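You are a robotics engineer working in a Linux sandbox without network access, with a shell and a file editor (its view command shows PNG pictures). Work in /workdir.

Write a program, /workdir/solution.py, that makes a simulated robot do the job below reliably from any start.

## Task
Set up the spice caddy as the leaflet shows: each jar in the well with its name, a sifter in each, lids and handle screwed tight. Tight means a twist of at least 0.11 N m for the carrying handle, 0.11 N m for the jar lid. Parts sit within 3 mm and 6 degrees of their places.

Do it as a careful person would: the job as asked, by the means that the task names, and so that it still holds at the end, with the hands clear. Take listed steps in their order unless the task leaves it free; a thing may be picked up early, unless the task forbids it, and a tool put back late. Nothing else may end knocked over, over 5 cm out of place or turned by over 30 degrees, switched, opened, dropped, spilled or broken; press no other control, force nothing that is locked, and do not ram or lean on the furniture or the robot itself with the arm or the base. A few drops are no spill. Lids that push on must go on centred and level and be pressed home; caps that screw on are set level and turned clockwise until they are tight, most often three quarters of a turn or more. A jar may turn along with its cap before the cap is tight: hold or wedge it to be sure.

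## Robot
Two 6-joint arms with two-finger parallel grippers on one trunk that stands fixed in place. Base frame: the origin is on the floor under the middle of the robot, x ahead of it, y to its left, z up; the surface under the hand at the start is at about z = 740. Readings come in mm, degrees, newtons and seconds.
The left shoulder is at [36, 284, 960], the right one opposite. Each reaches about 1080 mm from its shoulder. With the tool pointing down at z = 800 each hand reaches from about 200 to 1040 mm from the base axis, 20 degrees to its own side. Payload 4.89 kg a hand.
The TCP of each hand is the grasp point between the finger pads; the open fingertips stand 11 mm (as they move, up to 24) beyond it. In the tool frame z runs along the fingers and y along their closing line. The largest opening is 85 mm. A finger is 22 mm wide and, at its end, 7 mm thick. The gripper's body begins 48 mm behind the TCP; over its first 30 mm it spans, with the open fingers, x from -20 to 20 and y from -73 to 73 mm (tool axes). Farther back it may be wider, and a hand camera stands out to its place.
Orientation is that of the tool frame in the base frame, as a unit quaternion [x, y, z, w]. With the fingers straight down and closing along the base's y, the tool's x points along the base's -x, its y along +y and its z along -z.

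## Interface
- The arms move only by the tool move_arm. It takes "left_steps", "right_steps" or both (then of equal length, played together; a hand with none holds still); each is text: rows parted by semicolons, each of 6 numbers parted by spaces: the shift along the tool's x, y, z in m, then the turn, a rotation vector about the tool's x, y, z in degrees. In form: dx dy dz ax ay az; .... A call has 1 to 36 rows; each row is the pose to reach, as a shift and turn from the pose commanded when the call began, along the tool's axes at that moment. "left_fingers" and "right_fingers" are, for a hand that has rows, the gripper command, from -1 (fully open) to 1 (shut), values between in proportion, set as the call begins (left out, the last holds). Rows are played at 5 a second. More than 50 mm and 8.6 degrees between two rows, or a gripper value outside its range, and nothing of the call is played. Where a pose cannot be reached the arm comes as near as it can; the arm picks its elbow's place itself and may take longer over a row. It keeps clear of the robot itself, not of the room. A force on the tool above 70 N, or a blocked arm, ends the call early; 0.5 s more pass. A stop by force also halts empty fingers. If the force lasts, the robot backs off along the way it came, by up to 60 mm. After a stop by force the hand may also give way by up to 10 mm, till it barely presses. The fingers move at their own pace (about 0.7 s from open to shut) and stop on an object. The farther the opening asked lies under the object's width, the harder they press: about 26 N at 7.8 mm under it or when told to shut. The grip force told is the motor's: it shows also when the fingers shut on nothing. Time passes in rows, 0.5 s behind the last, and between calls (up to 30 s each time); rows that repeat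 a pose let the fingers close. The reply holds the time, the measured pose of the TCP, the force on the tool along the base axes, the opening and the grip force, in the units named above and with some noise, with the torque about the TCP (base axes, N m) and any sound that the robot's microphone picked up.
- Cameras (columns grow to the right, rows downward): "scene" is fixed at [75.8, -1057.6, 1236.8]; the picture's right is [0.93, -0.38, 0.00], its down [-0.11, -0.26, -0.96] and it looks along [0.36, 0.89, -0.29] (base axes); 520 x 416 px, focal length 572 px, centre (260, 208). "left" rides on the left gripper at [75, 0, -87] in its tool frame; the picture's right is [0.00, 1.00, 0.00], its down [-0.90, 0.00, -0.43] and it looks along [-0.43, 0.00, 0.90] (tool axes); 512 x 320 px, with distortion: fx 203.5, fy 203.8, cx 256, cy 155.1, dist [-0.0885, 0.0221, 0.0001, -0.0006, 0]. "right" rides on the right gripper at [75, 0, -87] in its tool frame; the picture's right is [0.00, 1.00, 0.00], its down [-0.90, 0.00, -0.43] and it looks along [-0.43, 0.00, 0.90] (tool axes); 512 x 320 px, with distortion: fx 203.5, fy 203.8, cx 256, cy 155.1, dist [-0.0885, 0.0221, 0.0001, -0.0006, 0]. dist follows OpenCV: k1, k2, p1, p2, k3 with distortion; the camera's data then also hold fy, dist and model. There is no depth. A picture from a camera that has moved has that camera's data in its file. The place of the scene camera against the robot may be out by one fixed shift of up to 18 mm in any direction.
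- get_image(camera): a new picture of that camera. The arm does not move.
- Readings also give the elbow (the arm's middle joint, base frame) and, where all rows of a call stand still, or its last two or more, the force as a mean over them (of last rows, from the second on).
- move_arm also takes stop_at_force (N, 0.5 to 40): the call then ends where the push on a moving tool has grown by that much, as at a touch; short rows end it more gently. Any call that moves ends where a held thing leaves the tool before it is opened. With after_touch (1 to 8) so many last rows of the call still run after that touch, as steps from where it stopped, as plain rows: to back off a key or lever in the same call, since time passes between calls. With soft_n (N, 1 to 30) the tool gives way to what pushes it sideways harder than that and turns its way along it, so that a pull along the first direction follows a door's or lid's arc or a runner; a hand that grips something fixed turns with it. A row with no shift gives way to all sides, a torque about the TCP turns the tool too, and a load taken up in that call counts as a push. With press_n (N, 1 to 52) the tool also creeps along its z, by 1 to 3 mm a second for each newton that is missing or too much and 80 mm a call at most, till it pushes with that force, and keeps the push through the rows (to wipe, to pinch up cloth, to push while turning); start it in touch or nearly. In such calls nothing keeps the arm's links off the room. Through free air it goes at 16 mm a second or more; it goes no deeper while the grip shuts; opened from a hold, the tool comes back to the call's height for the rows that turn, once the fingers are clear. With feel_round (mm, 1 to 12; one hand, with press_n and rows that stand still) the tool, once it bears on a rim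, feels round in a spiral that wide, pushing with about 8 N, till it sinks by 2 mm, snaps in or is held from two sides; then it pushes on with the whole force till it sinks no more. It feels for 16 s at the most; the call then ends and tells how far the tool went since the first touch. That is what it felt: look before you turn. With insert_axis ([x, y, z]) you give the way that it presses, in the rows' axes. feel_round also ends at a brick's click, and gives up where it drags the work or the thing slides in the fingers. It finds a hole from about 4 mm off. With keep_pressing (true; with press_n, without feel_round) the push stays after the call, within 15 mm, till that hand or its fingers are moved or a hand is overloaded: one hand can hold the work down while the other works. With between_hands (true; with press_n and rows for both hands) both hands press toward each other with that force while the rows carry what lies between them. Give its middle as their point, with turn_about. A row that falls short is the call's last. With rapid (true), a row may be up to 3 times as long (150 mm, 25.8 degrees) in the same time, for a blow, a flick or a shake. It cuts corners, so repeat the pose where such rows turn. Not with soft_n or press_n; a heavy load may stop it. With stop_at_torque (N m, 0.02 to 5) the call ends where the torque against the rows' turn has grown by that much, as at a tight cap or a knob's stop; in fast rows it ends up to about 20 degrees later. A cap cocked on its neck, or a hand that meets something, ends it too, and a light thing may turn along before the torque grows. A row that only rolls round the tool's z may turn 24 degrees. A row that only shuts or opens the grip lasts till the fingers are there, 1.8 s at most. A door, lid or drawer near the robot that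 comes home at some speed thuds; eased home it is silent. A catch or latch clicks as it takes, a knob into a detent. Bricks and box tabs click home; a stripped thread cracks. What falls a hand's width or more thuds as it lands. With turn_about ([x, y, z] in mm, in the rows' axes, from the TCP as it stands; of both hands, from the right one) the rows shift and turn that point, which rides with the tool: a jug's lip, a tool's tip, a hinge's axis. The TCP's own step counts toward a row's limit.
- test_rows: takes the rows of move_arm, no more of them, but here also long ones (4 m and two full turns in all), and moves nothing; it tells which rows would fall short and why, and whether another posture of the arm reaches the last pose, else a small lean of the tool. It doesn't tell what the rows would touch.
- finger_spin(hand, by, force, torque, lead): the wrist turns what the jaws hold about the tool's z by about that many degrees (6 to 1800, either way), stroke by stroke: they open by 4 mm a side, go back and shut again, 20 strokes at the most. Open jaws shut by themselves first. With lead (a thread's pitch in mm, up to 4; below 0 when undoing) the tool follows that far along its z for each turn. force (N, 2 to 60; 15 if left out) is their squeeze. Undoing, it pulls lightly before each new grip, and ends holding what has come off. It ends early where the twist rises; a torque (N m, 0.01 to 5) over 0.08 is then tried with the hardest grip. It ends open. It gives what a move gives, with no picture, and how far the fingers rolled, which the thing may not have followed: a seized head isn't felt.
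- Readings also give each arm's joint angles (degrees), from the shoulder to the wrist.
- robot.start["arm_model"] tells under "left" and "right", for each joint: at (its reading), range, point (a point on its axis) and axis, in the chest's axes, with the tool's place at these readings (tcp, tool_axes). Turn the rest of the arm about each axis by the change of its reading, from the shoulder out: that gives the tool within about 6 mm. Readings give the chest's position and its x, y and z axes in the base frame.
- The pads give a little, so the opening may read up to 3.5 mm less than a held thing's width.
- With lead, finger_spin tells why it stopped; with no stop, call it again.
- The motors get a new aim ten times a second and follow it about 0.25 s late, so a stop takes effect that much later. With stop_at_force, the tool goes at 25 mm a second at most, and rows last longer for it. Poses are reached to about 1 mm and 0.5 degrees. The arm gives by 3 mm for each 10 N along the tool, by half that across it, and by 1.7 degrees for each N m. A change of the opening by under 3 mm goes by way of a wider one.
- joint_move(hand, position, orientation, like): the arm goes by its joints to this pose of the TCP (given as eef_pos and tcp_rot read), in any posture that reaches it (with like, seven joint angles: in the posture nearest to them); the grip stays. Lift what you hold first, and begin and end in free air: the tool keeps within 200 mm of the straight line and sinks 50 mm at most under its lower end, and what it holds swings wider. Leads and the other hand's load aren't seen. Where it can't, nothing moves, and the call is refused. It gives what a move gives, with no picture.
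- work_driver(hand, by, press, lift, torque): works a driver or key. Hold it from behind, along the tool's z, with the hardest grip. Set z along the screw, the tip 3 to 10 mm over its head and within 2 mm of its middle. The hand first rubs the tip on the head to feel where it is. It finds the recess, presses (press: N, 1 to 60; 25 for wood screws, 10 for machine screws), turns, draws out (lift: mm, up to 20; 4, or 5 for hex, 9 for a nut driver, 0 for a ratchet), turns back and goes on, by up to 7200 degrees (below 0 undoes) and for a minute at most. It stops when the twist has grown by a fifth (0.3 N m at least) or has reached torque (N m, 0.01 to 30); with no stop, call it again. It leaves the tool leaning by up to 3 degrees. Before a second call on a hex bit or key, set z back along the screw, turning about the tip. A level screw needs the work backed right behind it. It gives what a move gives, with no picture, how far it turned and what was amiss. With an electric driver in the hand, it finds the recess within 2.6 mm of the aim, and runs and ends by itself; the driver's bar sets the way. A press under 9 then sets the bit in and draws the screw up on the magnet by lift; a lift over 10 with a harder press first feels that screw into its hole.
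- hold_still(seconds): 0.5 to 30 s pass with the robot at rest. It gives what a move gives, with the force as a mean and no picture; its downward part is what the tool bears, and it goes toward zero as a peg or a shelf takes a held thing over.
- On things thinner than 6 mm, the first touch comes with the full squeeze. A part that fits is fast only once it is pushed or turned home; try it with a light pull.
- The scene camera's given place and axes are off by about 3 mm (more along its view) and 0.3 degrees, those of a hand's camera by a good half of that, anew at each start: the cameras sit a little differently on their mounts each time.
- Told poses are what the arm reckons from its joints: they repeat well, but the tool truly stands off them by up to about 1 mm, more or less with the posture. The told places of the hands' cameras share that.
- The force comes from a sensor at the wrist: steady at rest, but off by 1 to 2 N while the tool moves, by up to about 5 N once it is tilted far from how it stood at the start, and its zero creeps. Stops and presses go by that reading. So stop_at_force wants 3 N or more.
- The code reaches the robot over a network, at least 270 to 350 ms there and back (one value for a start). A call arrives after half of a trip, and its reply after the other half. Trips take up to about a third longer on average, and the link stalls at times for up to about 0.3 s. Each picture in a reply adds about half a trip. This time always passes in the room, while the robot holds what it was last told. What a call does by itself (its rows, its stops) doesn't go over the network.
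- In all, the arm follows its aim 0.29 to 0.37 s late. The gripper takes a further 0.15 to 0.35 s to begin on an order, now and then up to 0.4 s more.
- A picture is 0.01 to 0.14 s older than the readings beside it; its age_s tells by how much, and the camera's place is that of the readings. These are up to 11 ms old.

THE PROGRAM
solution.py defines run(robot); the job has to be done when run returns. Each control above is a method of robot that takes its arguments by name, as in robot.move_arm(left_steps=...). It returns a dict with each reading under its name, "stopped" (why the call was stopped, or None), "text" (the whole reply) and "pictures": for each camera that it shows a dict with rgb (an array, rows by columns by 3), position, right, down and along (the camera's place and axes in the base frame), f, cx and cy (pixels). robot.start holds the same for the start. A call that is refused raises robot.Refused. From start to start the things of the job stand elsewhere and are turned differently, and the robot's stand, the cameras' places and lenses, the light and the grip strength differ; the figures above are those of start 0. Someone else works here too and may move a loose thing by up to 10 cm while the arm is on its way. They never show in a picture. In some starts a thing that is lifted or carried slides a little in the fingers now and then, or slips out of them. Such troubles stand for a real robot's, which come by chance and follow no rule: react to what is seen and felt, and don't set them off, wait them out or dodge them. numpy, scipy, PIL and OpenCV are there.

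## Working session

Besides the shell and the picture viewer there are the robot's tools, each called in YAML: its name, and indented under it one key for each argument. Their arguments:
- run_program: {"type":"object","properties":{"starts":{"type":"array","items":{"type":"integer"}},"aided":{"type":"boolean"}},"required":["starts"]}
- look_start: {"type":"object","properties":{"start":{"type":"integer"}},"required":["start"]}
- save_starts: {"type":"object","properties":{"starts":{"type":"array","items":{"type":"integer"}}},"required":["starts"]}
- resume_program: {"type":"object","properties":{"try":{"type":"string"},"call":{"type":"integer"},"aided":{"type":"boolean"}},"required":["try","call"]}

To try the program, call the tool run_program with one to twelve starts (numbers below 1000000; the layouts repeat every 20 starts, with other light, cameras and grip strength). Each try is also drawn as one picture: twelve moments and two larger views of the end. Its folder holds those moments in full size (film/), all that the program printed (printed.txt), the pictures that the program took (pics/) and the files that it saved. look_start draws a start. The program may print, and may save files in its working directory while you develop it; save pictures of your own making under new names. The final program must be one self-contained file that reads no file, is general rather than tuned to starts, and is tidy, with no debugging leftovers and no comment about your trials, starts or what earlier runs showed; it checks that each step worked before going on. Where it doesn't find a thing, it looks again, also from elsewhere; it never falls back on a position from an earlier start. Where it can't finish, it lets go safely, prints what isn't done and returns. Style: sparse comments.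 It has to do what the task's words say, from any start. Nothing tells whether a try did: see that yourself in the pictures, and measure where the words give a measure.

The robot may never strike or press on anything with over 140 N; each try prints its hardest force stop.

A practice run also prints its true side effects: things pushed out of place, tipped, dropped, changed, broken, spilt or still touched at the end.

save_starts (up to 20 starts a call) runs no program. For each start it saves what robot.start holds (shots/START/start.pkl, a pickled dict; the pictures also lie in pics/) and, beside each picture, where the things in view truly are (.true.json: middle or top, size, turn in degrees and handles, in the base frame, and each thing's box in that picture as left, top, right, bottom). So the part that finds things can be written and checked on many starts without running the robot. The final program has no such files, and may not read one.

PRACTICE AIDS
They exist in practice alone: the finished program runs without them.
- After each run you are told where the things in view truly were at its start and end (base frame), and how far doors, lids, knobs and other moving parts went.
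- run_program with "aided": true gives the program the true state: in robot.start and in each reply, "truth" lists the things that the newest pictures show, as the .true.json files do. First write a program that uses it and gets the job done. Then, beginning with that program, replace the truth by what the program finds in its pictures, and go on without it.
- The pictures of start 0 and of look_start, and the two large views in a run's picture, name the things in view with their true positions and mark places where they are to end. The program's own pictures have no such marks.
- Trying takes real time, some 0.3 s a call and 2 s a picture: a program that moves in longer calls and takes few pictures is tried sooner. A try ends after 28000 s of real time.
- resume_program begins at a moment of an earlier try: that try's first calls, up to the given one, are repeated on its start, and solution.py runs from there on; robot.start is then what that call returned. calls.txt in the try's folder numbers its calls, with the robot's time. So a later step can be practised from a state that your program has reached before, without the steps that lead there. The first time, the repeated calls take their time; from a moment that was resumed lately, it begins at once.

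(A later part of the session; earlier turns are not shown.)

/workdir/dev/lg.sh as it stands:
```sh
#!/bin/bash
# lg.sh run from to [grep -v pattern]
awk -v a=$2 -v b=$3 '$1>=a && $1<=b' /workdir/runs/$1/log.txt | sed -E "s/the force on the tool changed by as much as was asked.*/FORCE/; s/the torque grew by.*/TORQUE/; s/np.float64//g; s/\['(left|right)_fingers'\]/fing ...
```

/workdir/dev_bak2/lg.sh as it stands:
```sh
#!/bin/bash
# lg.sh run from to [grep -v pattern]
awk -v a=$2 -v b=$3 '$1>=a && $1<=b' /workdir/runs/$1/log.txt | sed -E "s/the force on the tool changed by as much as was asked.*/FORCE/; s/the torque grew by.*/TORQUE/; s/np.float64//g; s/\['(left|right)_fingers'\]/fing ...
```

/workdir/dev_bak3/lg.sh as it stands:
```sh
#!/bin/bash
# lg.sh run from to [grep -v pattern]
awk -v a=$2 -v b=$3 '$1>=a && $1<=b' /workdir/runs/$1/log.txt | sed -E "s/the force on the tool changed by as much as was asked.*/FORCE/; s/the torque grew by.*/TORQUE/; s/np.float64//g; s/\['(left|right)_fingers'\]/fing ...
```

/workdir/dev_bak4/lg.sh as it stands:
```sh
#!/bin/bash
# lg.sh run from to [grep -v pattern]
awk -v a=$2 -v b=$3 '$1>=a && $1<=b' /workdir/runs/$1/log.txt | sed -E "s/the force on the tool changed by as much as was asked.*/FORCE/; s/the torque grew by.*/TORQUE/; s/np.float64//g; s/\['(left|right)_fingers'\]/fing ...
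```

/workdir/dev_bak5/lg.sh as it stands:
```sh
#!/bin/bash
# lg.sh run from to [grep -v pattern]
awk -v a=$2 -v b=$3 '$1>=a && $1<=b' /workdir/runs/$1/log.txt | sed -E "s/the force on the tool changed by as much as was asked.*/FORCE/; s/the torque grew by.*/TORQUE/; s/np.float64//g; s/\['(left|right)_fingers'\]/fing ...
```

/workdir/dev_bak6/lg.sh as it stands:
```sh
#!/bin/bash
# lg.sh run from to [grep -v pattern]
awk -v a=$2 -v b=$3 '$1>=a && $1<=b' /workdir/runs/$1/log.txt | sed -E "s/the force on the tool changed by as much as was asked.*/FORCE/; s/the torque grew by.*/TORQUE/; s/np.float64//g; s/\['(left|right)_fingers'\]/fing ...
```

run_program:
  starts: [1,3,5,9,13,14,16,17,18,11]
  aided: true

```text
start 1: the program ran to its end; ended at 2181 s after 979 calls; force stops 0; side effects: caddy sifter1 on the floor; picture: runs/030_start1/film.png
truly, at the start (base frame, mm): spice caddy middle [625.0, 75.0, 775.0], turned -90.0 degrees; paprika jar middle [657.0, 367.0, 802.0], turned -167.0 degrees; sifter insert middle [703.0, 427.0, 759.0], turned -101.0 degrees; chives jar middle [635.0, -131.0, 802.0], turned -127.0 degrees; sifter insert middle [770.0, 382.0, 759.0], turned -50.0 degrees; garlic jar middle [598.0, 287.0, 802.0], turned 18.0 degrees; sifter insert middle [614.0, 475.0, 747.0], turned 50.0 degrees; pepper jar middle [475.0, 44.0, 762.0], turned 168.0 degrees; sifter insert middle [790.0, 142.0, 759.0], turned 33.0 degrees; carrying handle middle [880.0, -191.0, 815.0], turned -66.0 degrees; jar lid middle [587.0, -308.0, 752.0], turned 135.0 degrees; jar lid middle [559.0, -197.0, 764.0], turned 178.0 degrees; jar lid middle [697.0, -298.0, 760.0], turned -147.0 degrees; jar lid middle [809.0, -94.0, 764.0], turned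 -97.0 degrees; short walnut board middle [685.0, 75.0, 752.0], turned -90.0 degrees; spice caddy leaflet middle [962.0, 71.0, 873.0], turned -90.0 degrees
truly, at the end (base frame, mm): spice caddy middle [626.0, 75.0, 775.0], turned -90.0 degrees; paprika jar middle [626.0, 200.0, 812.0], turned -180.0 degrees; sifter insert middle [626.0, -51.0, 863.0], turned -119.0 degrees; chives jar middle [625.0, 126.0, 812.0], turned 90.0 degrees; sifter insert middle [286.0, 655.0, 7.0], turned 77.0 degrees; garlic jar middle [626.0, 24.0, 812.0], turned -180.0 degrees; sifter insert middle [626.0, 126.0, 863.0], turned -66.0 degrees; pepper jar middle [626.0, -51.0, 812.0], turned -90.0 degrees; sifter insert middle [626.0, 25.0, 863.0], turned 119.0 degrees; carrying handle middle [626.0, 75.0, 863.0], turned -65.0 degrees; jar lid middle [587.0, -308.0, 752.0], turned 135.0 degrees; jar lid middle [559.0, -197.0, 764.0], turned 178.0 degrees; jar lid middle [697.0, -298.0, 760.0], turned -147.0 degrees; jar lid middle [809.0, -94.0, 764.0], turned -97.0 degrees
Setback: the sifter slipped out of the fingers.
Setback: the sifter could not be reached.
Setback: the sifter slipped out of the fingers.
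Setback: the sifter slipped out of the fingers.
Setback: the sifter was not found.
Setback: the sifter was not found.
Setback: the sifter was not found.
Setback: the sifter was not found.
Setback: the sifter was not found.
Setback: the sifter was not found.
Setback: the sifter was not found.
Not done: put a sifter in the paprika jar.

start 3: the program ran to its end; ended at 2260 s after 1043 calls; force stops 0; side effects: none; picture: runs/030_start3/film.png
truly, at the start (base frame, mm): spice caddy middle [544.0, -36.0, 772.0], turned 175.0 degrees; paprika jar middle [771.0, 183.0, 802.0], turned -9.0 degrees; sifter insert middle [750.0, 285.0, 759.0], turned 26.0 degrees; chives jar middle [806.0, -146.0, 802.0], turned -105.0 degrees; sifter insert middle [581.0, 297.0, 759.0], turned -179.0 degrees; garlic jar middle [579.0, 117.0, 802.0], turned 75.0 degrees; sifter insert middle [511.0, 122.0, 747.0], turned 160.0 degrees; pepper jar middle [625.0, -144.0, 802.0], turned -127.0 degrees; sifter insert middle [616.0, 357.0, 747.0], turned -114.0 degrees; carrying handle middle [515.0, -164.0, 815.0], turned -64.0 degrees; jar lid middle [668.0, -410.0, 752.0], turned 27.0 degrees; jar lid middle [705.0, -177.0, 764.0], turned -166.0 degrees; jar lid middle [513.0, -255.0, 752.0], turned -35.0 degrees; jar lid middle [525.0, -335.0, 758.0], turned -105.0 degrees; short walnut board middle [685.0, -25.0, 752.0], turned -90.0 degrees
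truly, at the end (base frame, mm): spice caddy middle [544.0, -35.0, 772.0], turned 174.0 degrees; paprika jar middle [667.0, -47.0, 816.0], turned -96.0 degrees; sifter insert middle [488.0, -30.0, 857.0], turned 93.0 degrees; chives jar middle [593.0, -40.0, 812.0], turned 84.0 degrees; sifter insert middle [450.0, -13.0, 797.0], turned 87.0 degrees; garlic jar middle [491.0, -30.0, 806.0], turned 174.0 degrees; sifter insert middle [590.0, -39.0, 863.0], turned 5.0 degrees; pepper jar middle [416.0, -22.0, 802.0], turned 85.0 degrees; sifter insert middle [413.0, -22.0, 852.0], turned 110.0 degrees; carrying handle middle [539.0, -35.0, 860.0], turned 1.0 degrees; jar lid middle [668.0, -410.0, 752.0], turned 27.0 degrees; jar lid middle [706.0, -177.0, 764.0], turned -166.0 degrees; jar lid middle [513.0, -255.0, 752.0], turned -35.0 degrees; jar lid middle [525.0, -335.0, 758.0], turned -105.0 degrees
Setback: the sifter slipped out of the fingers.
Setback: the sifter slipped out of the fingers.
Setback: the sifter could not be reached.
Setback: the sifter could not be reached.
Setback: the sifter could not be reached.
Setback: the sifter could not be reached.
Setback: the sifter could not be reached.
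Setback: the sifter was not found.
Setback: the sifter could not be reached.
Setback: the garlic jar is not where it was.
Setback: the garlic jar is not where it was.
Setback: the sifter was not found.
Not done: put a sifter in the paprika jar.

start 5: the program ran to its end; ended at 833 s after 355 calls; force stops 0; side effects: none; picture: runs/030_start5/film.png
truly, at the start (base frame, mm): spice caddy middle [575.0, 75.0, 775.0], turned -90.0 degrees; paprika jar middle [740.0, -98.0, 802.0], turned -110.0 degrees; sifter insert middle [485.0, 110.0, 753.0], turned -59.0 degrees; chives jar middle [394.0, -229.0, 762.0], turned -103.0 degrees; sifter insert middle [485.0, 231.0, 753.0], turned -95.0 degrees; garlic jar middle [729.0, 290.0, 802.0], turned 134.0 degrees; sifter insert middle [567.0, 290.0, 759.0], turned 81.0 degrees; pepper jar middle [556.0, -173.0, 802.0], turned 176.0 degrees; sifter insert middle [647.0, 473.0, 747.0], turned 146.0 degrees; carrying handle middle [740.0, -362.0, 753.0], turned 177.0 degrees; jar lid middle [578.0, -305.0, 758.0], turned 178.0 degrees; jar lid middle [801.0, -215.0, 752.0], turned 143.0 degrees; jar lid middle [684.0, 71.0, 764.0], turned 70.0 degrees; jar lid middle [481.0, -31.0, 759.0], turned 23.0 degrees; short walnut board middle [635.0, 75.0, 752.0], turned -90.0 degrees; spice caddy leaflet middle [906.0, 141.0, 873.0], turned -93.0 degrees
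truly, at the end (base frame, mm): spice caddy middle [575.0, 75.0, 775.0], turned -90.0 degrees; paprika jar middle [576.0, 201.0, 812.0], turned -90.0 degrees; sifter insert middle [575.0, 128.0, 863.0], turned -126.0 degrees; chives jar middle [576.0, 127.0, 812.0], turned -90.0 degrees; sifter insert middle [575.0, -50.0, 863.0], turned -55.0 degrees; garlic jar middle [575.0, 24.0, 812.0], turned 180.0 degrees; sifter insert middle [576.0, 202.0, 863.0], turned 53.0 degrees; pepper jar middle [575.0, -51.0, 812.0], turned 180.0 degrees; sifter insert middle [575.0, 24.0, 863.0], turned 173.0 degrees; carrying handle middle [575.0, 75.0, 863.0], turned 155.0 degrees; jar lid middle [578.0, -305.0, 758.0], turned 177.0 degrees; jar lid middle [801.0, -215.0, 752.0], turned 143.0 degrees; jar lid middle [684.0, 71.0, 764.0], turned 69.0 degrees; jar lid middle [481.0, -31.0, 759.0], turned 23.0 degrees
Setback: the sifter slipped out of the fingers.
Setback: the sifter could not be reached.
Setback: the sifter slipped out of the fingers.
Setback: the sifter slipped out of the fingers.
The spice caddy is set up.

start 9: the program ran to its end; ended at 2735 s after 1136 calls; force stops 0; side effects: none; picture: runs/030_start9/film.png
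truly, at the start (base frame, mm): spice caddy middle [599.0, -29.0, 775.0], turned 93.0 degrees; paprika jar middle [710.0, 124.0, 802.0], turned 58.0 degrees; sifter insert middle [754.0, 200.0, 759.0], turned -67.0 degrees; chives jar middle [738.0, -170.0, 802.0], turned -115.0 degrees; sifter insert middle [485.0, 321.0, 753.0], turned 119.0 degrees; garlic jar middle [624.0, 411.0, 762.0], turned -118.0 degrees; sifter insert middle [600.0, 193.0, 759.0], turned -132.0 degrees; pepper jar middle [717.0, -11.0, 802.0], turned -54.0 degrees; sifter insert middle [484.0, 121.0, 754.0], turned -118.0 degrees; carrying handle middle [580.0, -268.0, 827.0], turned 58.0 degrees; jar lid middle [487.0, -221.0, 761.0], turned -90.0 degrees; jar lid middle [482.0, -341.0, 760.0], turned -33.0 degrees; jar lid middle [464.0, -31.0, 752.0], turned -30.0 degrees; jar lid middle [741.0, -342.0, 764.0], turned -20.0 degrees; short walnut board middle [635.0, -25.0, 752.0], turned -90.0 degrees
truly, at the end (base frame, mm): spice caddy middle [602.0, -29.0, 775.0], turned 94.0 degrees; paprika jar middle [610.0, -154.0, 812.0], turned 93.0 degrees; sifter insert middle [598.0, 22.0, 863.0], turned -134.0 degrees; chives jar middle [606.0, -81.0, 812.0], turned -176.0 degrees; sifter insert middle [610.0, -154.0, 863.0], turned 147.0 degrees; garlic jar middle [598.0, 23.0, 812.0], turned 4.0 degrees; sifter insert middle [594.0, 96.0, 863.0], turned -122.0 degrees; pepper jar middle [593.0, 97.0, 812.0], turned 4.0 degrees; sifter insert middle [593.0, -117.0, 805.0], turned 14.0 degrees; carrying handle middle [602.0, -29.0, 863.0], turned 58.0 degrees; jar lid middle [487.0, -222.0, 761.0], turned -90.0 degrees; jar lid middle [482.0, -341.0, 759.0], turned -33.0 degrees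; jar lid middle [464.0, -31.0, 752.0], turned -30.0 degrees; jar lid middle [742.0, -342.0, 764.0], turned -20.0 degrees
Setback: the garlic jar slipped out of the fingers.
Setback: the sifter slipped out of the fingers.
Setback: the sifter could not be reached.
Setback: the sifter slipped out of the fingers.
Setback: the sifter slipped out of the fingers.
Setback: the paprika jar slipped out of the fingers.
Setback: the chives jar slipped out of the fingers.
Setback: the sifter could not be reached.
Setback: the sifter could not be reached.
Setback: the chives jar slipped out of the fingers.
Setback: the chives jar slipped out of the fingers.
The spice caddy is set up.

start 13: the program ran to its end; ended at 1126 s after 481 calls; force stops 0; side effects: none; picture: runs/030_start13/film.png
truly, at the start (base frame, mm): spice caddy middle [486.0, 94.0, 772.0], turned 48.0 degrees; paprika jar middle [812.0, -172.0, 790.0], turned -46.0 degrees; sifter insert middle [694.0, 79.0, 759.0], turned 168.0 degrees; chives jar middle [684.0, 154.0, 802.0], turned -137.0 degrees; sifter insert middle [648.0, 347.0, 759.0], turned 132.0 degrees; garlic jar middle [670.0, 229.0, 802.0], turned -147.0 degrees; sifter insert middle [483.0, 394.0, 754.0], turned 52.0 degrees; pepper jar middle [748.0, 353.0, 802.0], turned -21.0 degrees; sifter insert middle [566.0, 426.0, 759.0], turned -156.0 degrees; carrying handle middle [599.0, -113.0, 827.0], turned -91.0 degrees; jar lid middle [487.0, -235.0, 759.0], turned 65.0 degrees; jar lid middle [687.0, -272.0, 758.0], turned 154.0 degrees; jar lid middle [746.0, -17.0, 764.0], turned 44.0 degrees; jar lid middle [538.0, -160.0, 764.0], turned -73.0 degrees; short walnut board middle [635.0, 107.0, 752.0], turned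 -89.0 degrees
truly, at the end (base frame, mm): spice caddy middle [486.0, 93.0, 772.0], turned 48.0 degrees; paprika jar middle [399.0, -1.0, 803.0], turned -132.0 degrees; sifter insert middle [436.0, 203.0, 747.0], turned -15.0 degrees; chives jar middle [448.0, 54.0, 806.0], turned -42.0 degrees; sifter insert middle [445.0, 54.0, 857.0], turned 160.0 degrees; garlic jar middle [639.0, 63.0, 802.0], turned 130.0 degrees; sifter insert middle [692.0, 246.0, 759.0], turned -83.0 degrees; pepper jar middle [567.0, 186.0, 814.0], turned -43.0 degrees; sifter insert middle [639.0, 63.0, 853.0], turned 71.0 degrees; carrying handle middle [480.0, 93.0, 859.0], turned -149.0 degrees; jar lid middle [487.0, -235.0, 759.0], turned 65.0 degrees; jar lid middle [687.0, -273.0, 758.0], turned 154.0 degrees; jar lid middle [746.0, -17.0, 764.0], turned 44.0 degrees; jar lid middle [538.0, -160.0, 764.0], turned -73.0 degrees
Setback: the sifter slipped out of the fingers.
Setback: the sifter slipped out of the fingers.
Setback: the sifter could not be reached.
Setback: the garlic jar is not where it was.
Setback: the garlic jar is not where it was.
Setback: the garlic jar is not where it was.
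Setback: the garlic jar is not where it was.
Setback: the garlic jar is not where it was.
Setback: the garlic jar is not where it was.
Setback: the garlic jar is not where it was.
Not done: put the garlic jar in its well; put a sifter in the garlic jar; put a sifter in the pepper jar; put a sifter in the paprika jar.

start 14: the program ran to its end; ended at 1112 s after 406 calls; force stops 0; side effects: none; picture: runs/030_start14/film.png
truly, at the start (base frame, mm): spice caddy middle [489.0, 66.0, 772.0], turned -156.0 degrees; paprika jar middle [703.0, -88.0, 802.0], turned 88.0 degrees; sifter insert middle [533.0, 212.0, 759.0], turned -80.0 degrees; chives jar middle [516.0, -211.0, 802.0], turned 7.0 degrees; sifter insert middle [570.0, 362.0, 759.0], turned 135.0 degrees; garlic jar middle [750.0, 185.0, 802.0], turned 70.0 degrees; sifter insert middle [712.0, 348.0, 759.0], turned -156.0 degrees; pepper jar middle [619.0, -101.0, 802.0], turned 165.0 degrees; sifter insert middle [496.0, 275.0, 759.0], turned -71.0 degrees; carrying handle middle [787.0, -241.0, 815.0], turned -11.0 degrees; jar lid middle [730.0, -316.0, 764.0], turned 164.0 degrees; jar lid middle [481.0, -102.0, 759.0], turned 145.0 degrees; jar lid middle [484.0, -277.0, 760.0], turned -165.0 degrees; jar lid middle [637.0, -323.0, 764.0], turned -170.0 degrees; short walnut board middle [635.0, 25.0, 752.0], turned -90.0 degrees; spice caddy leaflet middle [901.0, 46.0, 873.0], turned -91.0 degrees
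truly, at the end (base frame, mm): spice caddy middle [487.0, 68.0, 772.0], turned -156.0 degrees; paprika jar middle [599.0, 120.0, 815.0], turned -157.0 degrees; sifter insert middle [367.0, 18.0, 853.0], turned -7.0 degrees; chives jar middle [532.0, 89.0, 811.0], turned -156.0 degrees; sifter insert middle [434.0, 48.0, 857.0], turned 124.0 degrees; garlic jar middle [437.0, 47.0, 806.0], turned 114.0 degrees; sifter insert middle [597.0, 120.0, 866.0], turned -94.0 degrees; pepper jar middle [370.0, 17.0, 802.0], turned -66.0 degrees; sifter insert middle [528.0, 89.0, 862.0], turned 154.0 degrees; carrying handle middle [482.0, 68.0, 860.0], turned 94.0 degrees; jar lid middle [730.0, -316.0, 764.0], turned 164.0 degrees; jar lid middle [481.0, -102.0, 759.0], turned 145.0 degrees; jar lid middle [484.0, -277.0, 760.0], turned -165.0 degrees; jar lid middle [637.0, -323.0, 764.0], turned -170.0 degrees
Setback: the sifter slipped out of the fingers.
Setback: the sifter slipped out of the fingers.
Setback: the left arm was stopped (stopped in row 1 (left hand): the held thing left the tool; the commanded pose is now the measured one).
Setback: the sifter slipped out of the fingers.
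Setback: the sifter slipped out of the fingers.
Setback: the sifter slipped out of the fingers.
Setback: the sifter could not be reached.
Setback: the right arm was stopped (out of reach).
The spice caddy is set up.

start 16: the program ran to its end; ended at 2020 s after 878 calls; force stops 0; side effects: none; picture: runs/030_start16/film.png
truly, at the start (base frame, mm): spice caddy middle [475.0, 30.0, 771.0], turned 176.0 degrees; paprika jar middle [737.0, 90.0, 802.0], turned 79.0 degrees; sifter insert middle [695.0, 237.0, 759.0], turned 91.0 degrees; chives jar middle [546.0, -412.0, 790.0], turned 89.0 degrees; sifter insert middle [500.0, 214.0, 759.0], turned -115.0 degrees; garlic jar middle [701.0, 153.0, 802.0], turned -96.0 degrees; sifter insert middle [499.0, 344.0, 754.0], turned -132.0 degrees; pepper jar middle [461.0, -109.0, 790.0], turned 41.0 degrees; sifter insert middle [558.0, 125.0, 759.0], turned 34.0 degrees; carrying handle middle [816.0, -283.0, 815.0], turned 60.0 degrees; jar lid middle [571.0, -308.0, 764.0], turned 171.0 degrees; jar lid middle [696.0, -358.0, 764.0], turned 134.0 degrees; jar lid middle [699.0, -15.0, 764.0], turned 52.0 degrees; jar lid middle [608.0, -133.0, 764.0], turned 107.0 degrees; short walnut board middle [635.0, -25.0, 752.0], turned -90.0 degrees
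truly, at the end (base frame, mm): spice caddy middle [475.0, 30.0, 771.0], turned 176.0 degrees; paprika jar middle [598.0, 21.0, 814.0], turned -4.0 degrees; sifter insert middle [420.0, 33.0, 856.0], turned 66.0 degrees; chives jar middle [524.0, 25.0, 811.0], turned -94.0 degrees; sifter insert middle [381.0, 53.0, 797.0], turned 81.0 degrees; garlic jar middle [422.0, 33.0, 805.0], turned -4.0 degrees; sifter insert middle [521.0, 26.0, 861.0], turned 72.0 degrees; pepper jar middle [419.0, 172.0, 790.0], turned -90.0 degrees; carrying handle middle [471.0, 30.0, 859.0], turned 142.0 degrees; jar lid middle [572.0, -308.0, 764.0], turned 171.0 degrees; jar lid middle [697.0, -358.0, 764.0], turned 134.0 degrees; jar lid middle [700.0, -15.0, 764.0], turned 52.0 degrees; jar lid middle [609.0, -133.0, 764.0], turned 107.0 degrees
Setback: the paprika jar slipped out of the fingers.
Setback: the sifter slipped out of the fingers.
Setback: the sifter slipped out of the fingers.
Setback: the sifter slipped out of the fingers.
Setback: the sifter could not be reached.
Setback: the sifter could not be reached.
Setback: the pepper jar slipped out of the fingers.
Setback: the sifter could not be reached.
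Setback: the pepper jar slipped out of the fingers.
Setback: the sifter could not be reached.
Setback: the sifter could not be reached.
Setback: the sifter could not be reached.
Not done: put the pepper jar in its well; put a sifter in the pepper jar; put a sifter in the paprika jar.

start 17: the program ran to its end; ended at 1239 s after 541 calls; force stops 1, the hardest at 93 N; side effects: none; picture: runs/030_start17/film.png
truly, at the start (base frame, mm): spice caddy middle [552.0, 147.0, 775.0], turned -96.0 degrees; paprika jar middle [793.0, 155.0, 802.0], turned 127.0 degrees; sifter insert middle [650.0, 517.0, 747.0], turned 55.0 degrees; chives jar middle [669.0, 75.0, 802.0], turned -17.0 degrees; sifter insert middle [683.0, 323.0, 759.0], turned 3.0 degrees; garlic jar middle [694.0, 222.0, 802.0], turned -173.0 degrees; sifter insert middle [808.0, 286.0, 759.0], turned 130.0 degrees; pepper jar middle [778.0, 384.0, 802.0], turned 50.0 degrees; sifter insert middle [585.0, 501.0, 750.0], turned -79.0 degrees; carrying handle middle [653.0, 146.0, 827.0], turned 73.0 degrees; jar lid middle [654.0, -29.0, 764.0], turned -79.0 degrees; jar lid middle [762.0, -188.0, 764.0], turned 78.0 degrees; jar lid middle [787.0, -102.0, 764.0], turned -142.0 degrees; jar lid middle [599.0, -147.0, 764.0], turned 57.0 degrees; short walnut board middle [685.0, 125.0, 752.0], turned -90.0 degrees
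truly, at the end (base frame, mm): spice caddy middle [572.0, 147.0, 775.0], turned -90.0 degrees; paprika jar middle [572.0, 272.0, 812.0], turned -180.0 degrees; sifter insert middle [726.0, 100.0, 859.0], turned 20.0 degrees; chives jar middle [573.0, 198.0, 812.0], turned 179.0 degrees; sifter insert middle [571.0, 98.0, 769.0], turned -130.0 degrees; garlic jar middle [733.0, 87.0, 802.0], turned -125.0 degrees; sifter insert middle [439.0, 103.0, 747.0], turned -171.0 degrees; pepper jar middle [571.0, 21.0, 812.0], turned -90.0 degrees; sifter insert middle [586.0, 502.0, 749.0], turned -79.0 degrees; carrying handle middle [572.0, 147.0, 863.0], turned 34.0 degrees; jar lid middle [654.0, -29.0, 764.0], turned -79.0 degrees; jar lid middle [762.0, -188.0, 764.0], turned 78.0 degrees; jar lid middle [787.0, -102.0, 764.0], turned -143.0 degrees; jar lid middle [599.0, -147.0, 764.0], turned 57.0 degrees
Setback: the sifter slipped out of the fingers.
Setback: the sifter could not be reached.
Setback: the garlic jar does not go in.
Setback: the garlic jar does not go in.
Setback: the garlic jar does not go in.
Setback: the sifter could not be reached.
Setback: the sifter does not go in.
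Setback: the sifter does not go in.
Setback: the left arm was stopped (stopped in row 13 (left hand): the force on the tool passed its limit at 93 N (the readings are from after the stop); the commanded pose is now the measured one).
Setback: the left arm was stopped (stopped in row 3 (left hand): the force on the tool changed by as much as was asked; the commanded pose now lies on the row's line, as far along as the tool got).
Setback: the left arm was stopped (stopped in row 4 (left hand): the force on the tool changed by as much as was asked; the commanded pose now lies on the row's line, as far along as the tool got).
Not done: put a sifter in the garlic jar; put a sifter in the chives jar; put a sifter in the pepper jar; put a sifter in the paprika jar.

start 18: the program ran to its end; ended at 2107 s after 918 calls; force stops 0; side effects: none; picture: runs/030_start18/film.png
truly, at the start (base frame, mm): spice caddy middle [675.0, 125.0, 775.0], turned -90.0 degrees; paprika jar middle [854.0, -71.0, 802.0], turned 133.0 degrees; sifter insert middle [757.0, 130.0, 759.0], turned 98.0 degrees; chives jar middle [821.0, 146.0, 802.0], turned -9.0 degrees; sifter insert middle [843.0, 394.0, 759.0], turned -156.0 degrees; garlic jar middle [502.0, 402.0, 762.0], turned 176.0 degrees; sifter insert middle [635.0, 510.0, 747.0], turned -151.0 degrees; pepper jar middle [786.0, 223.0, 802.0], turned 71.0 degrees; sifter insert middle [627.0, 426.0, 759.0], turned 29.0 degrees; carrying handle middle [687.0, -68.0, 827.0], turned 96.0 degrees; jar lid middle [564.0, -40.0, 752.0], turned -174.0 degrees; jar lid middle [577.0, -178.0, 758.0], turned 40.0 degrees; jar lid middle [782.0, 39.0, 764.0], turned -167.0 degrees; jar lid middle [768.0, -205.0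, 764.0], turned -136.0 degrees; short walnut board middle [735.0, 125.0, 752.0], turned -90.0 degrees
truly, at the end (base frame, mm): spice caddy middle [679.0, 125.0, 775.0], turned -91.0 degrees; paprika jar middle [681.0, 250.0, 812.0], turned 179.0 degrees; sifter insert middle [169.0, -25.0, 53.0], turned 18.0 degrees; chives jar middle [680.0, 176.0, 812.0], turned -92.0 degrees; sifter insert middle [678.0, 73.0, 863.0], turned -102.0 degrees; garlic jar middle [677.0, 73.0, 812.0], turned 178.0 degrees; sifter insert middle [680.0, 177.0, 863.0], turned 63.0 degrees; pepper jar middle [676.0, -1.0, 812.0], turned 89.0 degrees; sifter insert middle [676.0, -1.0, 863.0], turned 97.0 degrees; carrying handle middle [679.0, 125.0, 863.0], turned 84.0 degrees; jar lid middle [564.0, -40.0, 752.0], turned -174.0 degrees; jar lid middle [577.0, -178.0, 758.0], turned 40.0 degrees; jar lid middle [786.0, 39.0, 764.0], turned -164.0 degrees; jar lid middle [769.0, -205.0, 764.0], turned -136.0 degrees
Setback: the sifter slipped out of the fingers.
Setback: the sifter slipped out of the fingers.
Setback: the sifter was not found.
Setback: the sifter was not found.
Setback: the sifter was not found.
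Setback: the sifter was not found.
Setback: the sifter was not found.
Setback: the sifter was not found.
Setback: the sifter was not found.
Not done: put a sifter in the paprika jar.

start 11: the program ran to its end; ended at 1313 s after 563 calls; force stops 0; side effects: none; picture: runs/030_start11/film.png
truly, at the start (base frame, mm): spice caddy middle [625.0, 75.0, 775.0], turned -90.0 degrees; paprika jar middle [476.0, -187.0, 762.0], turned -91.0 degrees; sifter insert middle [761.0, 117.0, 759.0], turned 150.0 degrees; chives jar middle [766.0, -23.0, 802.0], turned -80.0 degrees; sifter insert middle [784.0, 344.0, 759.0], turned 77.0 degrees; garlic jar middle [768.0, 214.0, 802.0], turned 38.0 degrees; sifter insert middle [687.0, 406.0, 759.0], turned 162.0 degrees; pepper jar middle [512.0, 243.0, 790.0], turned -119.0 degrees; sifter insert middle [551.0, 325.0, 759.0], turned 119.0 degrees; carrying handle middle [910.0, -238.0, 753.0], turned 85.0 degrees; jar lid middle [525.0, 52.0, 758.0], turned 133.0 degrees; jar lid middle [605.0, -296.0, 760.0], turned 26.0 degrees; jar lid middle [764.0, -125.0, 764.0], turned -127.0 degrees; jar lid middle [713.0, -213.0, 764.0], turned -108.0 degrees; short walnut board middle [685.0, 75.0, 752.0], turned -90.0 degrees
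truly, at the end (base frame, mm): spice caddy middle [626.0, 75.0, 775.0], turned -90.0 degrees; paprika jar middle [627.0, 202.0, 812.0], turned -90.0 degrees; sifter insert middle [627.0, 201.0, 863.0], turned 145.0 degrees; chives jar middle [626.0, 126.0, 812.0], turned 89.0 degrees; sifter insert middle [626.0, -50.0, 863.0], turned 10.0 degrees; garlic jar middle [626.0, 24.0, 812.0], turned 90.0 degrees; sifter insert middle [626.0, 24.0, 863.0], turned -144.0 degrees; pepper jar middle [626.0, -50.0, 812.0], turned -90.0 degrees; sifter insert middle [626.0, 126.0, 863.0], turned -41.0 degrees; carrying handle middle [626.0, 75.0, 863.0], turned -154.0 degrees; jar lid middle [526.0, 52.0, 758.0], turned 133.0 degrees; jar lid middle [606.0, -296.0, 760.0], turned 25.0 degrees; jar lid middle [765.0, -125.0, 764.0], turned -127.0 degrees; jar lid middle [714.0, -213.0, 764.0], turned -108.0 degrees
Setback: the sifter slipped out of the fingers.
Setback: the sifter slipped out of the fingers.
Setback: the sifter slipped out of the fingers.
Setback: the chives jar slipped out of the fingers.
Setback: the sifter could not be reached.
The spice caddy is set up.
```

```bash
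cd /workdir/dev; X="seated| pic |track_caddy|fing \[|force|plan_place|hover|TRUE held|rocked"; for n in 13 17; do echo == $n; grep -E "INJECT|SETBACK" ../runs/030_start$n/log.txt | cut -c1-90 | head -12; done;  ./lg.sh 030_start13 690 830 "$X" 150 | head -50
```

```text
== 13
  357 INJECT drop sifter 95.55268922663035 112.48356220247423
  363 SETBACK the sifter slipped out of the fingers
  495 INJECT drop sifter 85.11624940303979 111.78807750913623
  500 SETBACK the sifter slipped out of the fingers
  605 SETBACK the sifter could not be reached
  648 SETBACK the garlic jar is not where it was
  727 SETBACK the garlic jar is not where it was
  809 SETBACK the garlic jar is not where it was
  878 SETBACK the garlic jar is not where it was
  953 SETBACK the garlic jar is not where it was
 1034 SETBACK the garlic jar is not where it was
 1106 SETBACK the garlic jar is not where it was
== 17
  358 INJECT drop sifter 83.18010340075428 119.58427493974092
  363 SETBACK the sifter slipped out of the fingers
  466 SETBACK the sifter could not be reached
  622 SETBACK the garlic jar does not go in
  802 SETBACK the garlic jar does not go in
  984 SETBACK the garlic jar does not go in
 1053 SETBACK the sifter could not be reached
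 1103 SETBACK the sifter does not go in
 1178 SETBACK the sifter does not go in
 1187 SETBACK the left arm was stopped (stopped in row 13 (left hand): the force on the to
 1198 SETBACK the left arm was stopped (stopped in row 3 (left hand): the force on the too
 1210 SETBACK the left arm was stopped (stopped in row 4 (left hand): the force on the too
 706 plan_pick garlic jar right -62 70.0 tilt 0
 712 track garlic jar [0.2 -0.3 0.0] 0.03
 712 search garlic jar [0.2 -0.3 -0.0] 0.03
 727 locate garlic jar 0.07 0.05 False [0.0 -0.0 1.0 637.7 63.3 807.2]
 727 SETBACK the garlic jar is not where it was
 727 STEP put the garlic jar in its well
 727 STEP put the garlic jar in its well
 764 find_caddy [484.4 93.7 784.3] 0.56 6733
 764 found [('caddy', [484, 94, 784], 4), ('garlic jar', [639, 64, 802], 0), ('sifter', [692, 247, 759], 0), ('sifter', [436, 204, 747], 0), ('lid', [
 764 STEP put the garlic jar in its well
 786 plan_pick garlic jar right -58 70.0 tilt 0
 792 track garlic jar [-0.2 0.2 -0.0] 0.04
 792 search garlic jar [-0.2 0.2 -0.0] 0.04
 809 locate garlic jar 0.07 0.05 False [-0.1 -0.0 1.0 640.6 64.4 800.8]
 809 SETBACK the garlic jar is not where it was
 809 STEP put the garlic jar in its well
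 809 STEP put the garlic jar in its well
```

```bash
cd /workdir/dev; X="seated| pic |track_caddy|fing \[|force|plan_place|hover|TRUE held|rocked| grip |TRUE pick .* jar|insert garlic"; ./lg.sh 030_start17 358 470 "$X" 150; ./lg.sh 030_start17 984 1190 "$X|insert sifter" 150; ./lg.sh 030_start17 1178 1190 "zzz" 200
```

```text
 358 INJECT drop sifter 83.18010340075428 119.58427493974092
 363 SETBACK the sifter slipped out of the fingers
 363 STEP put a sifter in the garlic jar
 373 locate sifter 0.10 0.21 False [0.1 -0.8 0.5 575.5 66.8 804.4]
 373 TRUE inspect sifter [575.0, 63.0, 805.0] err [0.5 3.8 -0.6] tilt 58.3/78 yaw -72.2/175
 373 STEP put a sifter in the garlic jar
 390 plan_pick pepper jar right -60 70.0 tilt 1
 418 put_aside pepper jar [440.0 24.0 790.0] [-0.0 0.0 1.0] left 5.4
 422 plan_pick garlic jar right 26 70.0 tilt 1
 448 put_aside garlic jar [720.0 104.0 802.0] [-0.0 0.0 1.0] left 5.3
 466 locate sifter 0.10 0.30 False [-0.0 -0.8 0.5 571.4 107.9 780.0]
 466 TRUE inspect sifter [570.0, 104.0, 780.0] err [1.4 3.9 -0.0] tilt 58.0/124 yaw -98.0/-148
 466 SETBACK the sifter could not be reached
 466 STEP put the garlic jar in its well
 984 SETBACK the garlic jar does not go in
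 984 STEP put the garlic jar in its well
 1000 put_aside garlic jar [720.0 84.0 802.0] [-0.0 0.0 1.0] left 4.9
 1018 STEP put the pepper jar in its well
 1024 plan_pick pepper jar right -60 70.0 tilt 0
 1029 track pepper jar [1.2 -1.3 -0.0] 0.20
 1050 insert pepper jar [-0.6 0.0 0.0] short -0.7
 1053 STEP put a sifter in the garlic jar
 1053 SETBACK the sifter could not be reached
 1053 STEP put a sifter in the garlic jar
 1061 STEP put a sifter in the garlic jar
 1066 plan_pick sifter left -62 61.0 tilt 0
 1073 track sifter [0.6 0.7 0.0] 0.43
 1073 TRUE pick sifter [809.0, 286.0, 759.0] err [0.4 0.2 -0.0] tilt 0.0/0 yaw 0.0/130
 1073 side sifter 0.67
 1103 SETBACK the sifter does not go in
 1103 STEP put a sifter in the garlic jar
 1117 put_aside sifter [440.0 104.0 747.0] [0.0 -0.0 1.0] left 5.4
 1128 locate sifter 0.54 0.56 [0.0 -0.0 1.0 440.7 102.9 747.0] [-0.1 -0.1 1.0 441.6 103.4 746.9]
 1128 TRUE inspect sifter [439.0, 103.0, 747.0] err [1.7 -0.1 -0.0] tilt 0.0/0 yaw 60.0/-171
 1128 STEP put a sifter in the garlic jar
 1128 plan_pick sifter left -46 47.0 tilt 0
 1146 track sifter [-0.7 1.3 -0.0] 0.37
 1146 TRUE pick sifter [650.0, 517.0, 747.0] err [1.0 0.4 -0.0] tilt 0.0/0 yaw 0.0/55
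 1146 side sifter 0.67
 1178 SETBACK the sifter does not go in
 1178 STEP put a sifter in the garlic jar
 1187 STEP put a sifter in the garlic jar
 1178 SETBACK the sifter does not go in
 1178 STEP put a sifter in the garlic jar
 1181 pic 87 left
 1181 grip sifter [-0.0 0.0 0.0] [0.0 -0.0 0.0] ['1.19']
 1181 TRUE held sifter [571.0, 96.0, 946.0] err [1.3 0.5 -0.1] tilt 0.2/0 yaw 69.1/63
 1187 left [] [730.1 103.7 873.2] F [0.3 -0.5 6.0] Tz -0.030 w 34.3 30.6 ['stops so far: 1, the hardest at 93 N', '13 : the force on the tool passed its limit at 93 N (the readings are from after the 
 1187 SETBACK the left arm was stopped (13 : the force on the tool passed its limit at 93 N (the readings are from after the stop); the commanded pose is now the measured one)
 1187 STEP put a sifter in the garlic jar
 1190 left force [725.8 105.5 920.5] F [-0.1 0.2 0.5] Tz -0.030 w 34.3 31.4 ['stops so far: 1, the hardest at 93 N']
```

```bash
cd /workdir/dev; for n in 9 16 11; do echo == $n; grep -B7 -E "SETBACK.*jar slipped" ../runs/030_start$n/log.txt | grep -E "SETBACK|left|right" | sed -E "s/ +/ /g; s/\['(left|right)_fingers'\]/fing/; s/F \[.*\] Tz//" | cut -c1-150 | grep -B2 SETBACK; done
```

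```text
== 9
 241 left fing [690.4 275.0 787.4]  -0.070 w 44.0 22.8 []
 244 left [] [699.8 279.0 827.0]  -0.060 w 0.0 18.8 ['stopped in row 3 (left hand): the held thing left the tool; the commanded pose is now the measur
 244 SETBACK the garlic jar slipped out of the fingers
--
 1009 right fing [ 606.4 -154.0 854.8]  0.030 w 44.0 22.7 []
 1011 right [] [ 606.1 -154.0 899.4]  0.000 w 0.0 18.2 ['stopped in row 3 (right hand): the held thing left the tool; the commanded pose is now the me
 1011 SETBACK the paprika jar slipped out of the fingers
--
 1289 right fing [602.4 -80.4 861.0]  0.000 w 44.0 22.3 []
 1292 right [] [602.6 -80.3 905.8]  0.000 w 0.0 18.8 ['stopped in row 3 (right hand): the held thing left the tool; the commanded pose is now the meas
 1292 SETBACK the chives jar slipped out of the fingers
--
 2037 right fing [602.1 -78.8 860.1]  0.030 w 44.0 22.3 []
 2039 right [] [601.9 -79.0 905.8]  0.010 w 0.0 18.2 ['stopped in row 3 (right hand): the held thing left the tool; the commanded pose is now the meas
 2039 SETBACK the chives jar slipped out of the fingers
--
 2396 right fing [719.0 -85.5 844.6]  0.030 w 44.0 22.3 []
 2401 right [] [ 700.4 -84.5 1053.1]  0.010 w 0.0 17.3 ['stopped in row 8 (right hand): the held thing left the tool; the commanded pose is now the me
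 2401 SETBACK the chives jar slipped out of the fingers
== 16
 304 left fing [738.5 89.6 844.2]  0.020 w 44.1 31.6 []
 308 left [] [687.1 64.8 914.1]  0.010 w 0.0 19.4 ['stopped in row 7 (left hand): the held thing left the tool; the commanded pose is now the measured
 308 SETBACK the paprika jar slipped out of the fingers
--
 1073 left fing [420.1 171.6 831.9]  0.000 w 44.1 31.7 []
 1078 left [] [392.1 120.0 975.3]  0.010 w 0.0 25.7 ['heard: thud', 'stopped in row 10 (left hand): the held thing left the tool; the commanded pose i
 1078 SETBACK the pepper jar slipped out of the fingers
--
 1421 left fing [420.6 170.7 833.1]  0.030 w 44.1 31.5 []
 1426 left [] [398.8 132.4 976.3]  0.010 w 0.0 24.2 ['heard: thud', 'stopped in row 9 (left hand): the held thing left the tool; the commanded pose is
 1426 SETBACK the pepper jar slipped out of the fingers
== 11
 860 left fing [627.0 127.4 860.9]  0.020 w 44.0 27.3 []
 862 left [] [626.6 127.3 905.5]  0.000 w 0.0 20.3 ['stopped in row 3 (left hand): the held thing left the tool; the commanded pose is now the measure
 862 SETBACK the chives jar slipped out of the fingers
```

```bash
cd /workdir/dev; X="seated| pic |track_caddy|fing \[|force|plan_place|hover|TRUE held|rocked| grip |TRUE pick .* jar|insert |STEP|track .* jar|found|find_caddy"; grep -E "INJECT" ../runs/030_start3/log.txt ../runs/030_start16/log.txt; ./lg.sh 030_start3 440 1000 "$X" 150 | head -30; echo; ./lg.sh 030_start16 700 1080 "$X" 150 | head -24; grep -n "def gripper_solids" -A24 p1_shapes.py; grep -n "def tip_depth" -A6 p1_shapes.py
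```

```text
../runs/030_start3/log.txt:  349 INJECT drop sifter 92.64130309260084 121.40531934270936
../runs/030_start3/log.txt:  469 INJECT drop sifter 93.85836248050231 122.24160235682345
../runs/030_start16/log.txt:  504 INJECT drop sifter 93.96676922294101 111.7884991810067
../runs/030_start16/log.txt:  725 INJECT drop sifter 85.29485605706986 119.99165745708517
 444 plan_pick sifter left -62 61.0 tilt 0
 453 track sifter [0.6 0.2 0.0] 0.38
 453 TRUE pick sifter [582.0, 297.0, 759.0] err [-0.1 0.9 0.0] tilt 0.0/0 yaw -0.0/-179
 453 side sifter 0.98
 469 INJECT drop sifter 93.85836248050231 122.24160235682345
 474 SETBACK the sifter slipped out of the fingers
 490 locate sifter 0.10 0.22 False [0.9 -0.0 0.4 447.8 -10.7 798.9]
 490 TRUE inspect sifter [448.0, -11.0, 797.0] err [-0.2 0.3 1.9] tilt 63.4/87 yaw -19.9/87
 502 plan_pick pepper jar left -55 70.0 tilt 3
 531 put_aside pepper jar [440.0 112.0 790.0] [-0.0 0.0 1.0] left 5.9
 547 locate sifter 0.10 0.15 False [-0.9 0.1 0.3 460.0 -12.4 800.3]
 547 SETBACK the sifter could not be reached
 558 plan_pick pepper jar left -61 70.0 tilt 0
 604 plan_pick sifter right 192 61.0 tilt 0
 613 track sifter [-1.3 0.2 -0.0] 0.37
 613 TRUE pick sifter [362.0, -33.0, 747.0] err [-0.0 1.0 -0.0] tilt 0.0/0 yaw -0.0/127
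 613 side sifter 0.59
 633 put_aside sifter [420.0 -168.0 747.0] [0.0 0.0 1.0] left 2.1
 636 plan_pick sifter right -62 61.0 tilt 0
 644 track sifter [-0.9 0.7 -0.0] 0.35
 644 TRUE pick sifter [418.0, -168.0, 747.0] err [1.1 0.7 0.0] tilt 0.0/0 yaw 160.0/123
 644 side sifter 0.63
 744 locate sifter 0.10 0.00 False [-0.2 0.1 1.0 666.0 -46.6 860.1]
 755 locate sifter 0.10 0.20 False [1.0 -0.1 0.0 450.9 -11.1 796.5]
 755 TRUE inspect sifter [450.0, -12.0, 797.0] err [0.9 0.9 -0.5] tilt 88.0/87 yaw 19.3/87
 767 plan_pick pepper jar left -61 70.0 tilt 3
 795 put_aside pepper jar [440.0 112.0 790.0] [-0.0 0.0 1.0] left 6.4
 811 locate sifter 0.10 0.14 False [-1.0 0.1 0.1 463.9 -12.9 800.9]
 811 SETBACK the sifter could not be reached
 821 plan_pick pepper jar left -61 70.0 tilt 0

 709 track sifter [-0.6 0.4 0.0] 0.34
 709 TRUE pick sifter [368.0, 215.0, 747.0] err [-0.6 0.4 0.0] tilt 0.0/0 yaw 0.0/102
 709 side sifter 0.41
 725 INJECT drop sifter 85.29485605706986 119.99165745708517
 730 SETBACK the sifter slipped out of the fingers
 741 locate sifter 0.10 0.13 False [0.8 -0.1 0.6 378.6 52.2 790.6]
 820 locate sifter 0.10 -0.00 False [-0.4 0.0 0.9 342.3 38.9 856.3]
 834 locate sifter 0.10 0.20 False [0.8 -0.0 0.6 378.2 52.5 791.5]
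 834 TRUE inspect sifter [381.0, 51.0, 797.0] err [-2.8 1.5 -5.5] tilt 55.7/93 yaw 0.3/80
 834 plan_pick pepper jar left -61 70.0 tilt 3
 869 put_aside pepper jar [420.0 172.0 790.0] [-0.0 -0.0 1.0] left 4.6
 880 locate sifter 0.10 0.10 False [-1.0 0.2 -0.2 385.9 58.8 791.4]
 880 SETBACK the sifter could not be reached
 880 plan_pick pepper jar left -61 70.0 tilt 0
 991 locate sifter 0.10 -0.00 False [-0.4 0.0 0.9 342.2 39.0 856.7]
 1006 locate sifter 0.10 0.21 False [0.8 -0.3 0.6 377.1 58.8 798.7]
 1006 TRUE inspect sifter [382.0, 58.0, 797.0] err [-4.9 0.8 1.7] tilt 54.2/93 yaw -42.6/80
 1006 plan_pick pepper jar left -50 70.0 tilt 3
 1042 put_aside pepper jar [420.0 172.0 790.0] [-0.0 -0.0 1.0] left 4.9
 1053 locate sifter 0.10 0.09 False [-0.9 0.1 -0.5 380.9 57.8 799.9]
 1053 SETBACK the sifter could not be reached
 1053 plan_pick pepper jar left -61 70.0 tilt 0
 1078 left [] [392.1 120.0 975.3] F [-0.1 0.0 0.3] Tz 0.010 w 0.0 25.7 ['heard: thud', '10 : the held thing left the tool; the commanded pose is now t
 1078 SETBACK the pepper jar slipped out of the fingers
304:def gripper_solids(width):
305-    half, tip = width / 2, tip_depth(width)
306-    swing = 41.1 - np.degrees(np.arcsin((half - 5) / 57.15))
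307-    elbow = np.array([30.6, -83.1]) + (turn(UP * swing) @ [31.5, -4.1, 0])[:2]
308-    knuckle, heel = (half + 7.7, tip - 44.3), (half + 25.6, tip - 50.8)
309-    solids = [box((-20, 20), (-40, 40), (-100, -68)), box((-38, 38), (-36, 36), (-100, -80)),
310-              cylinder(40, -190, -100), box((-55, -28), (-20, 20), (-120, -83))]
311-    for s in (-1, 1):
312-        solids += [box((-11, 11), (half * s, (half + 7) * s), (tip - 37.5, tip)),
313-                   box((-8, 8), ((half + 7) * s, (half + 14) * s), (tip - 44, tip - 6))]
314-        for a, b, size in (((12.7, -76.6), knuckle, 39), (knuckle, heel, 27), (heel, elbow, 27), (elbow, (30.6, -83.1), 27)):
315-            solids.append(link((a[0] * s, a[1]), (b[0] * s, b[1]), size, 12))
316-    return solids
288:def tip_depth(width):
289-    """How far the fingertips stand beyond the TCP at an opening."""
290-    return np.sqrt(57.15 ** 2 - (width / 2 - 5) ** 2) - 32.3
291-
292-
293-def pad_shape():
294-    """The outline of the open pads as the hand's camera sees it."""
```

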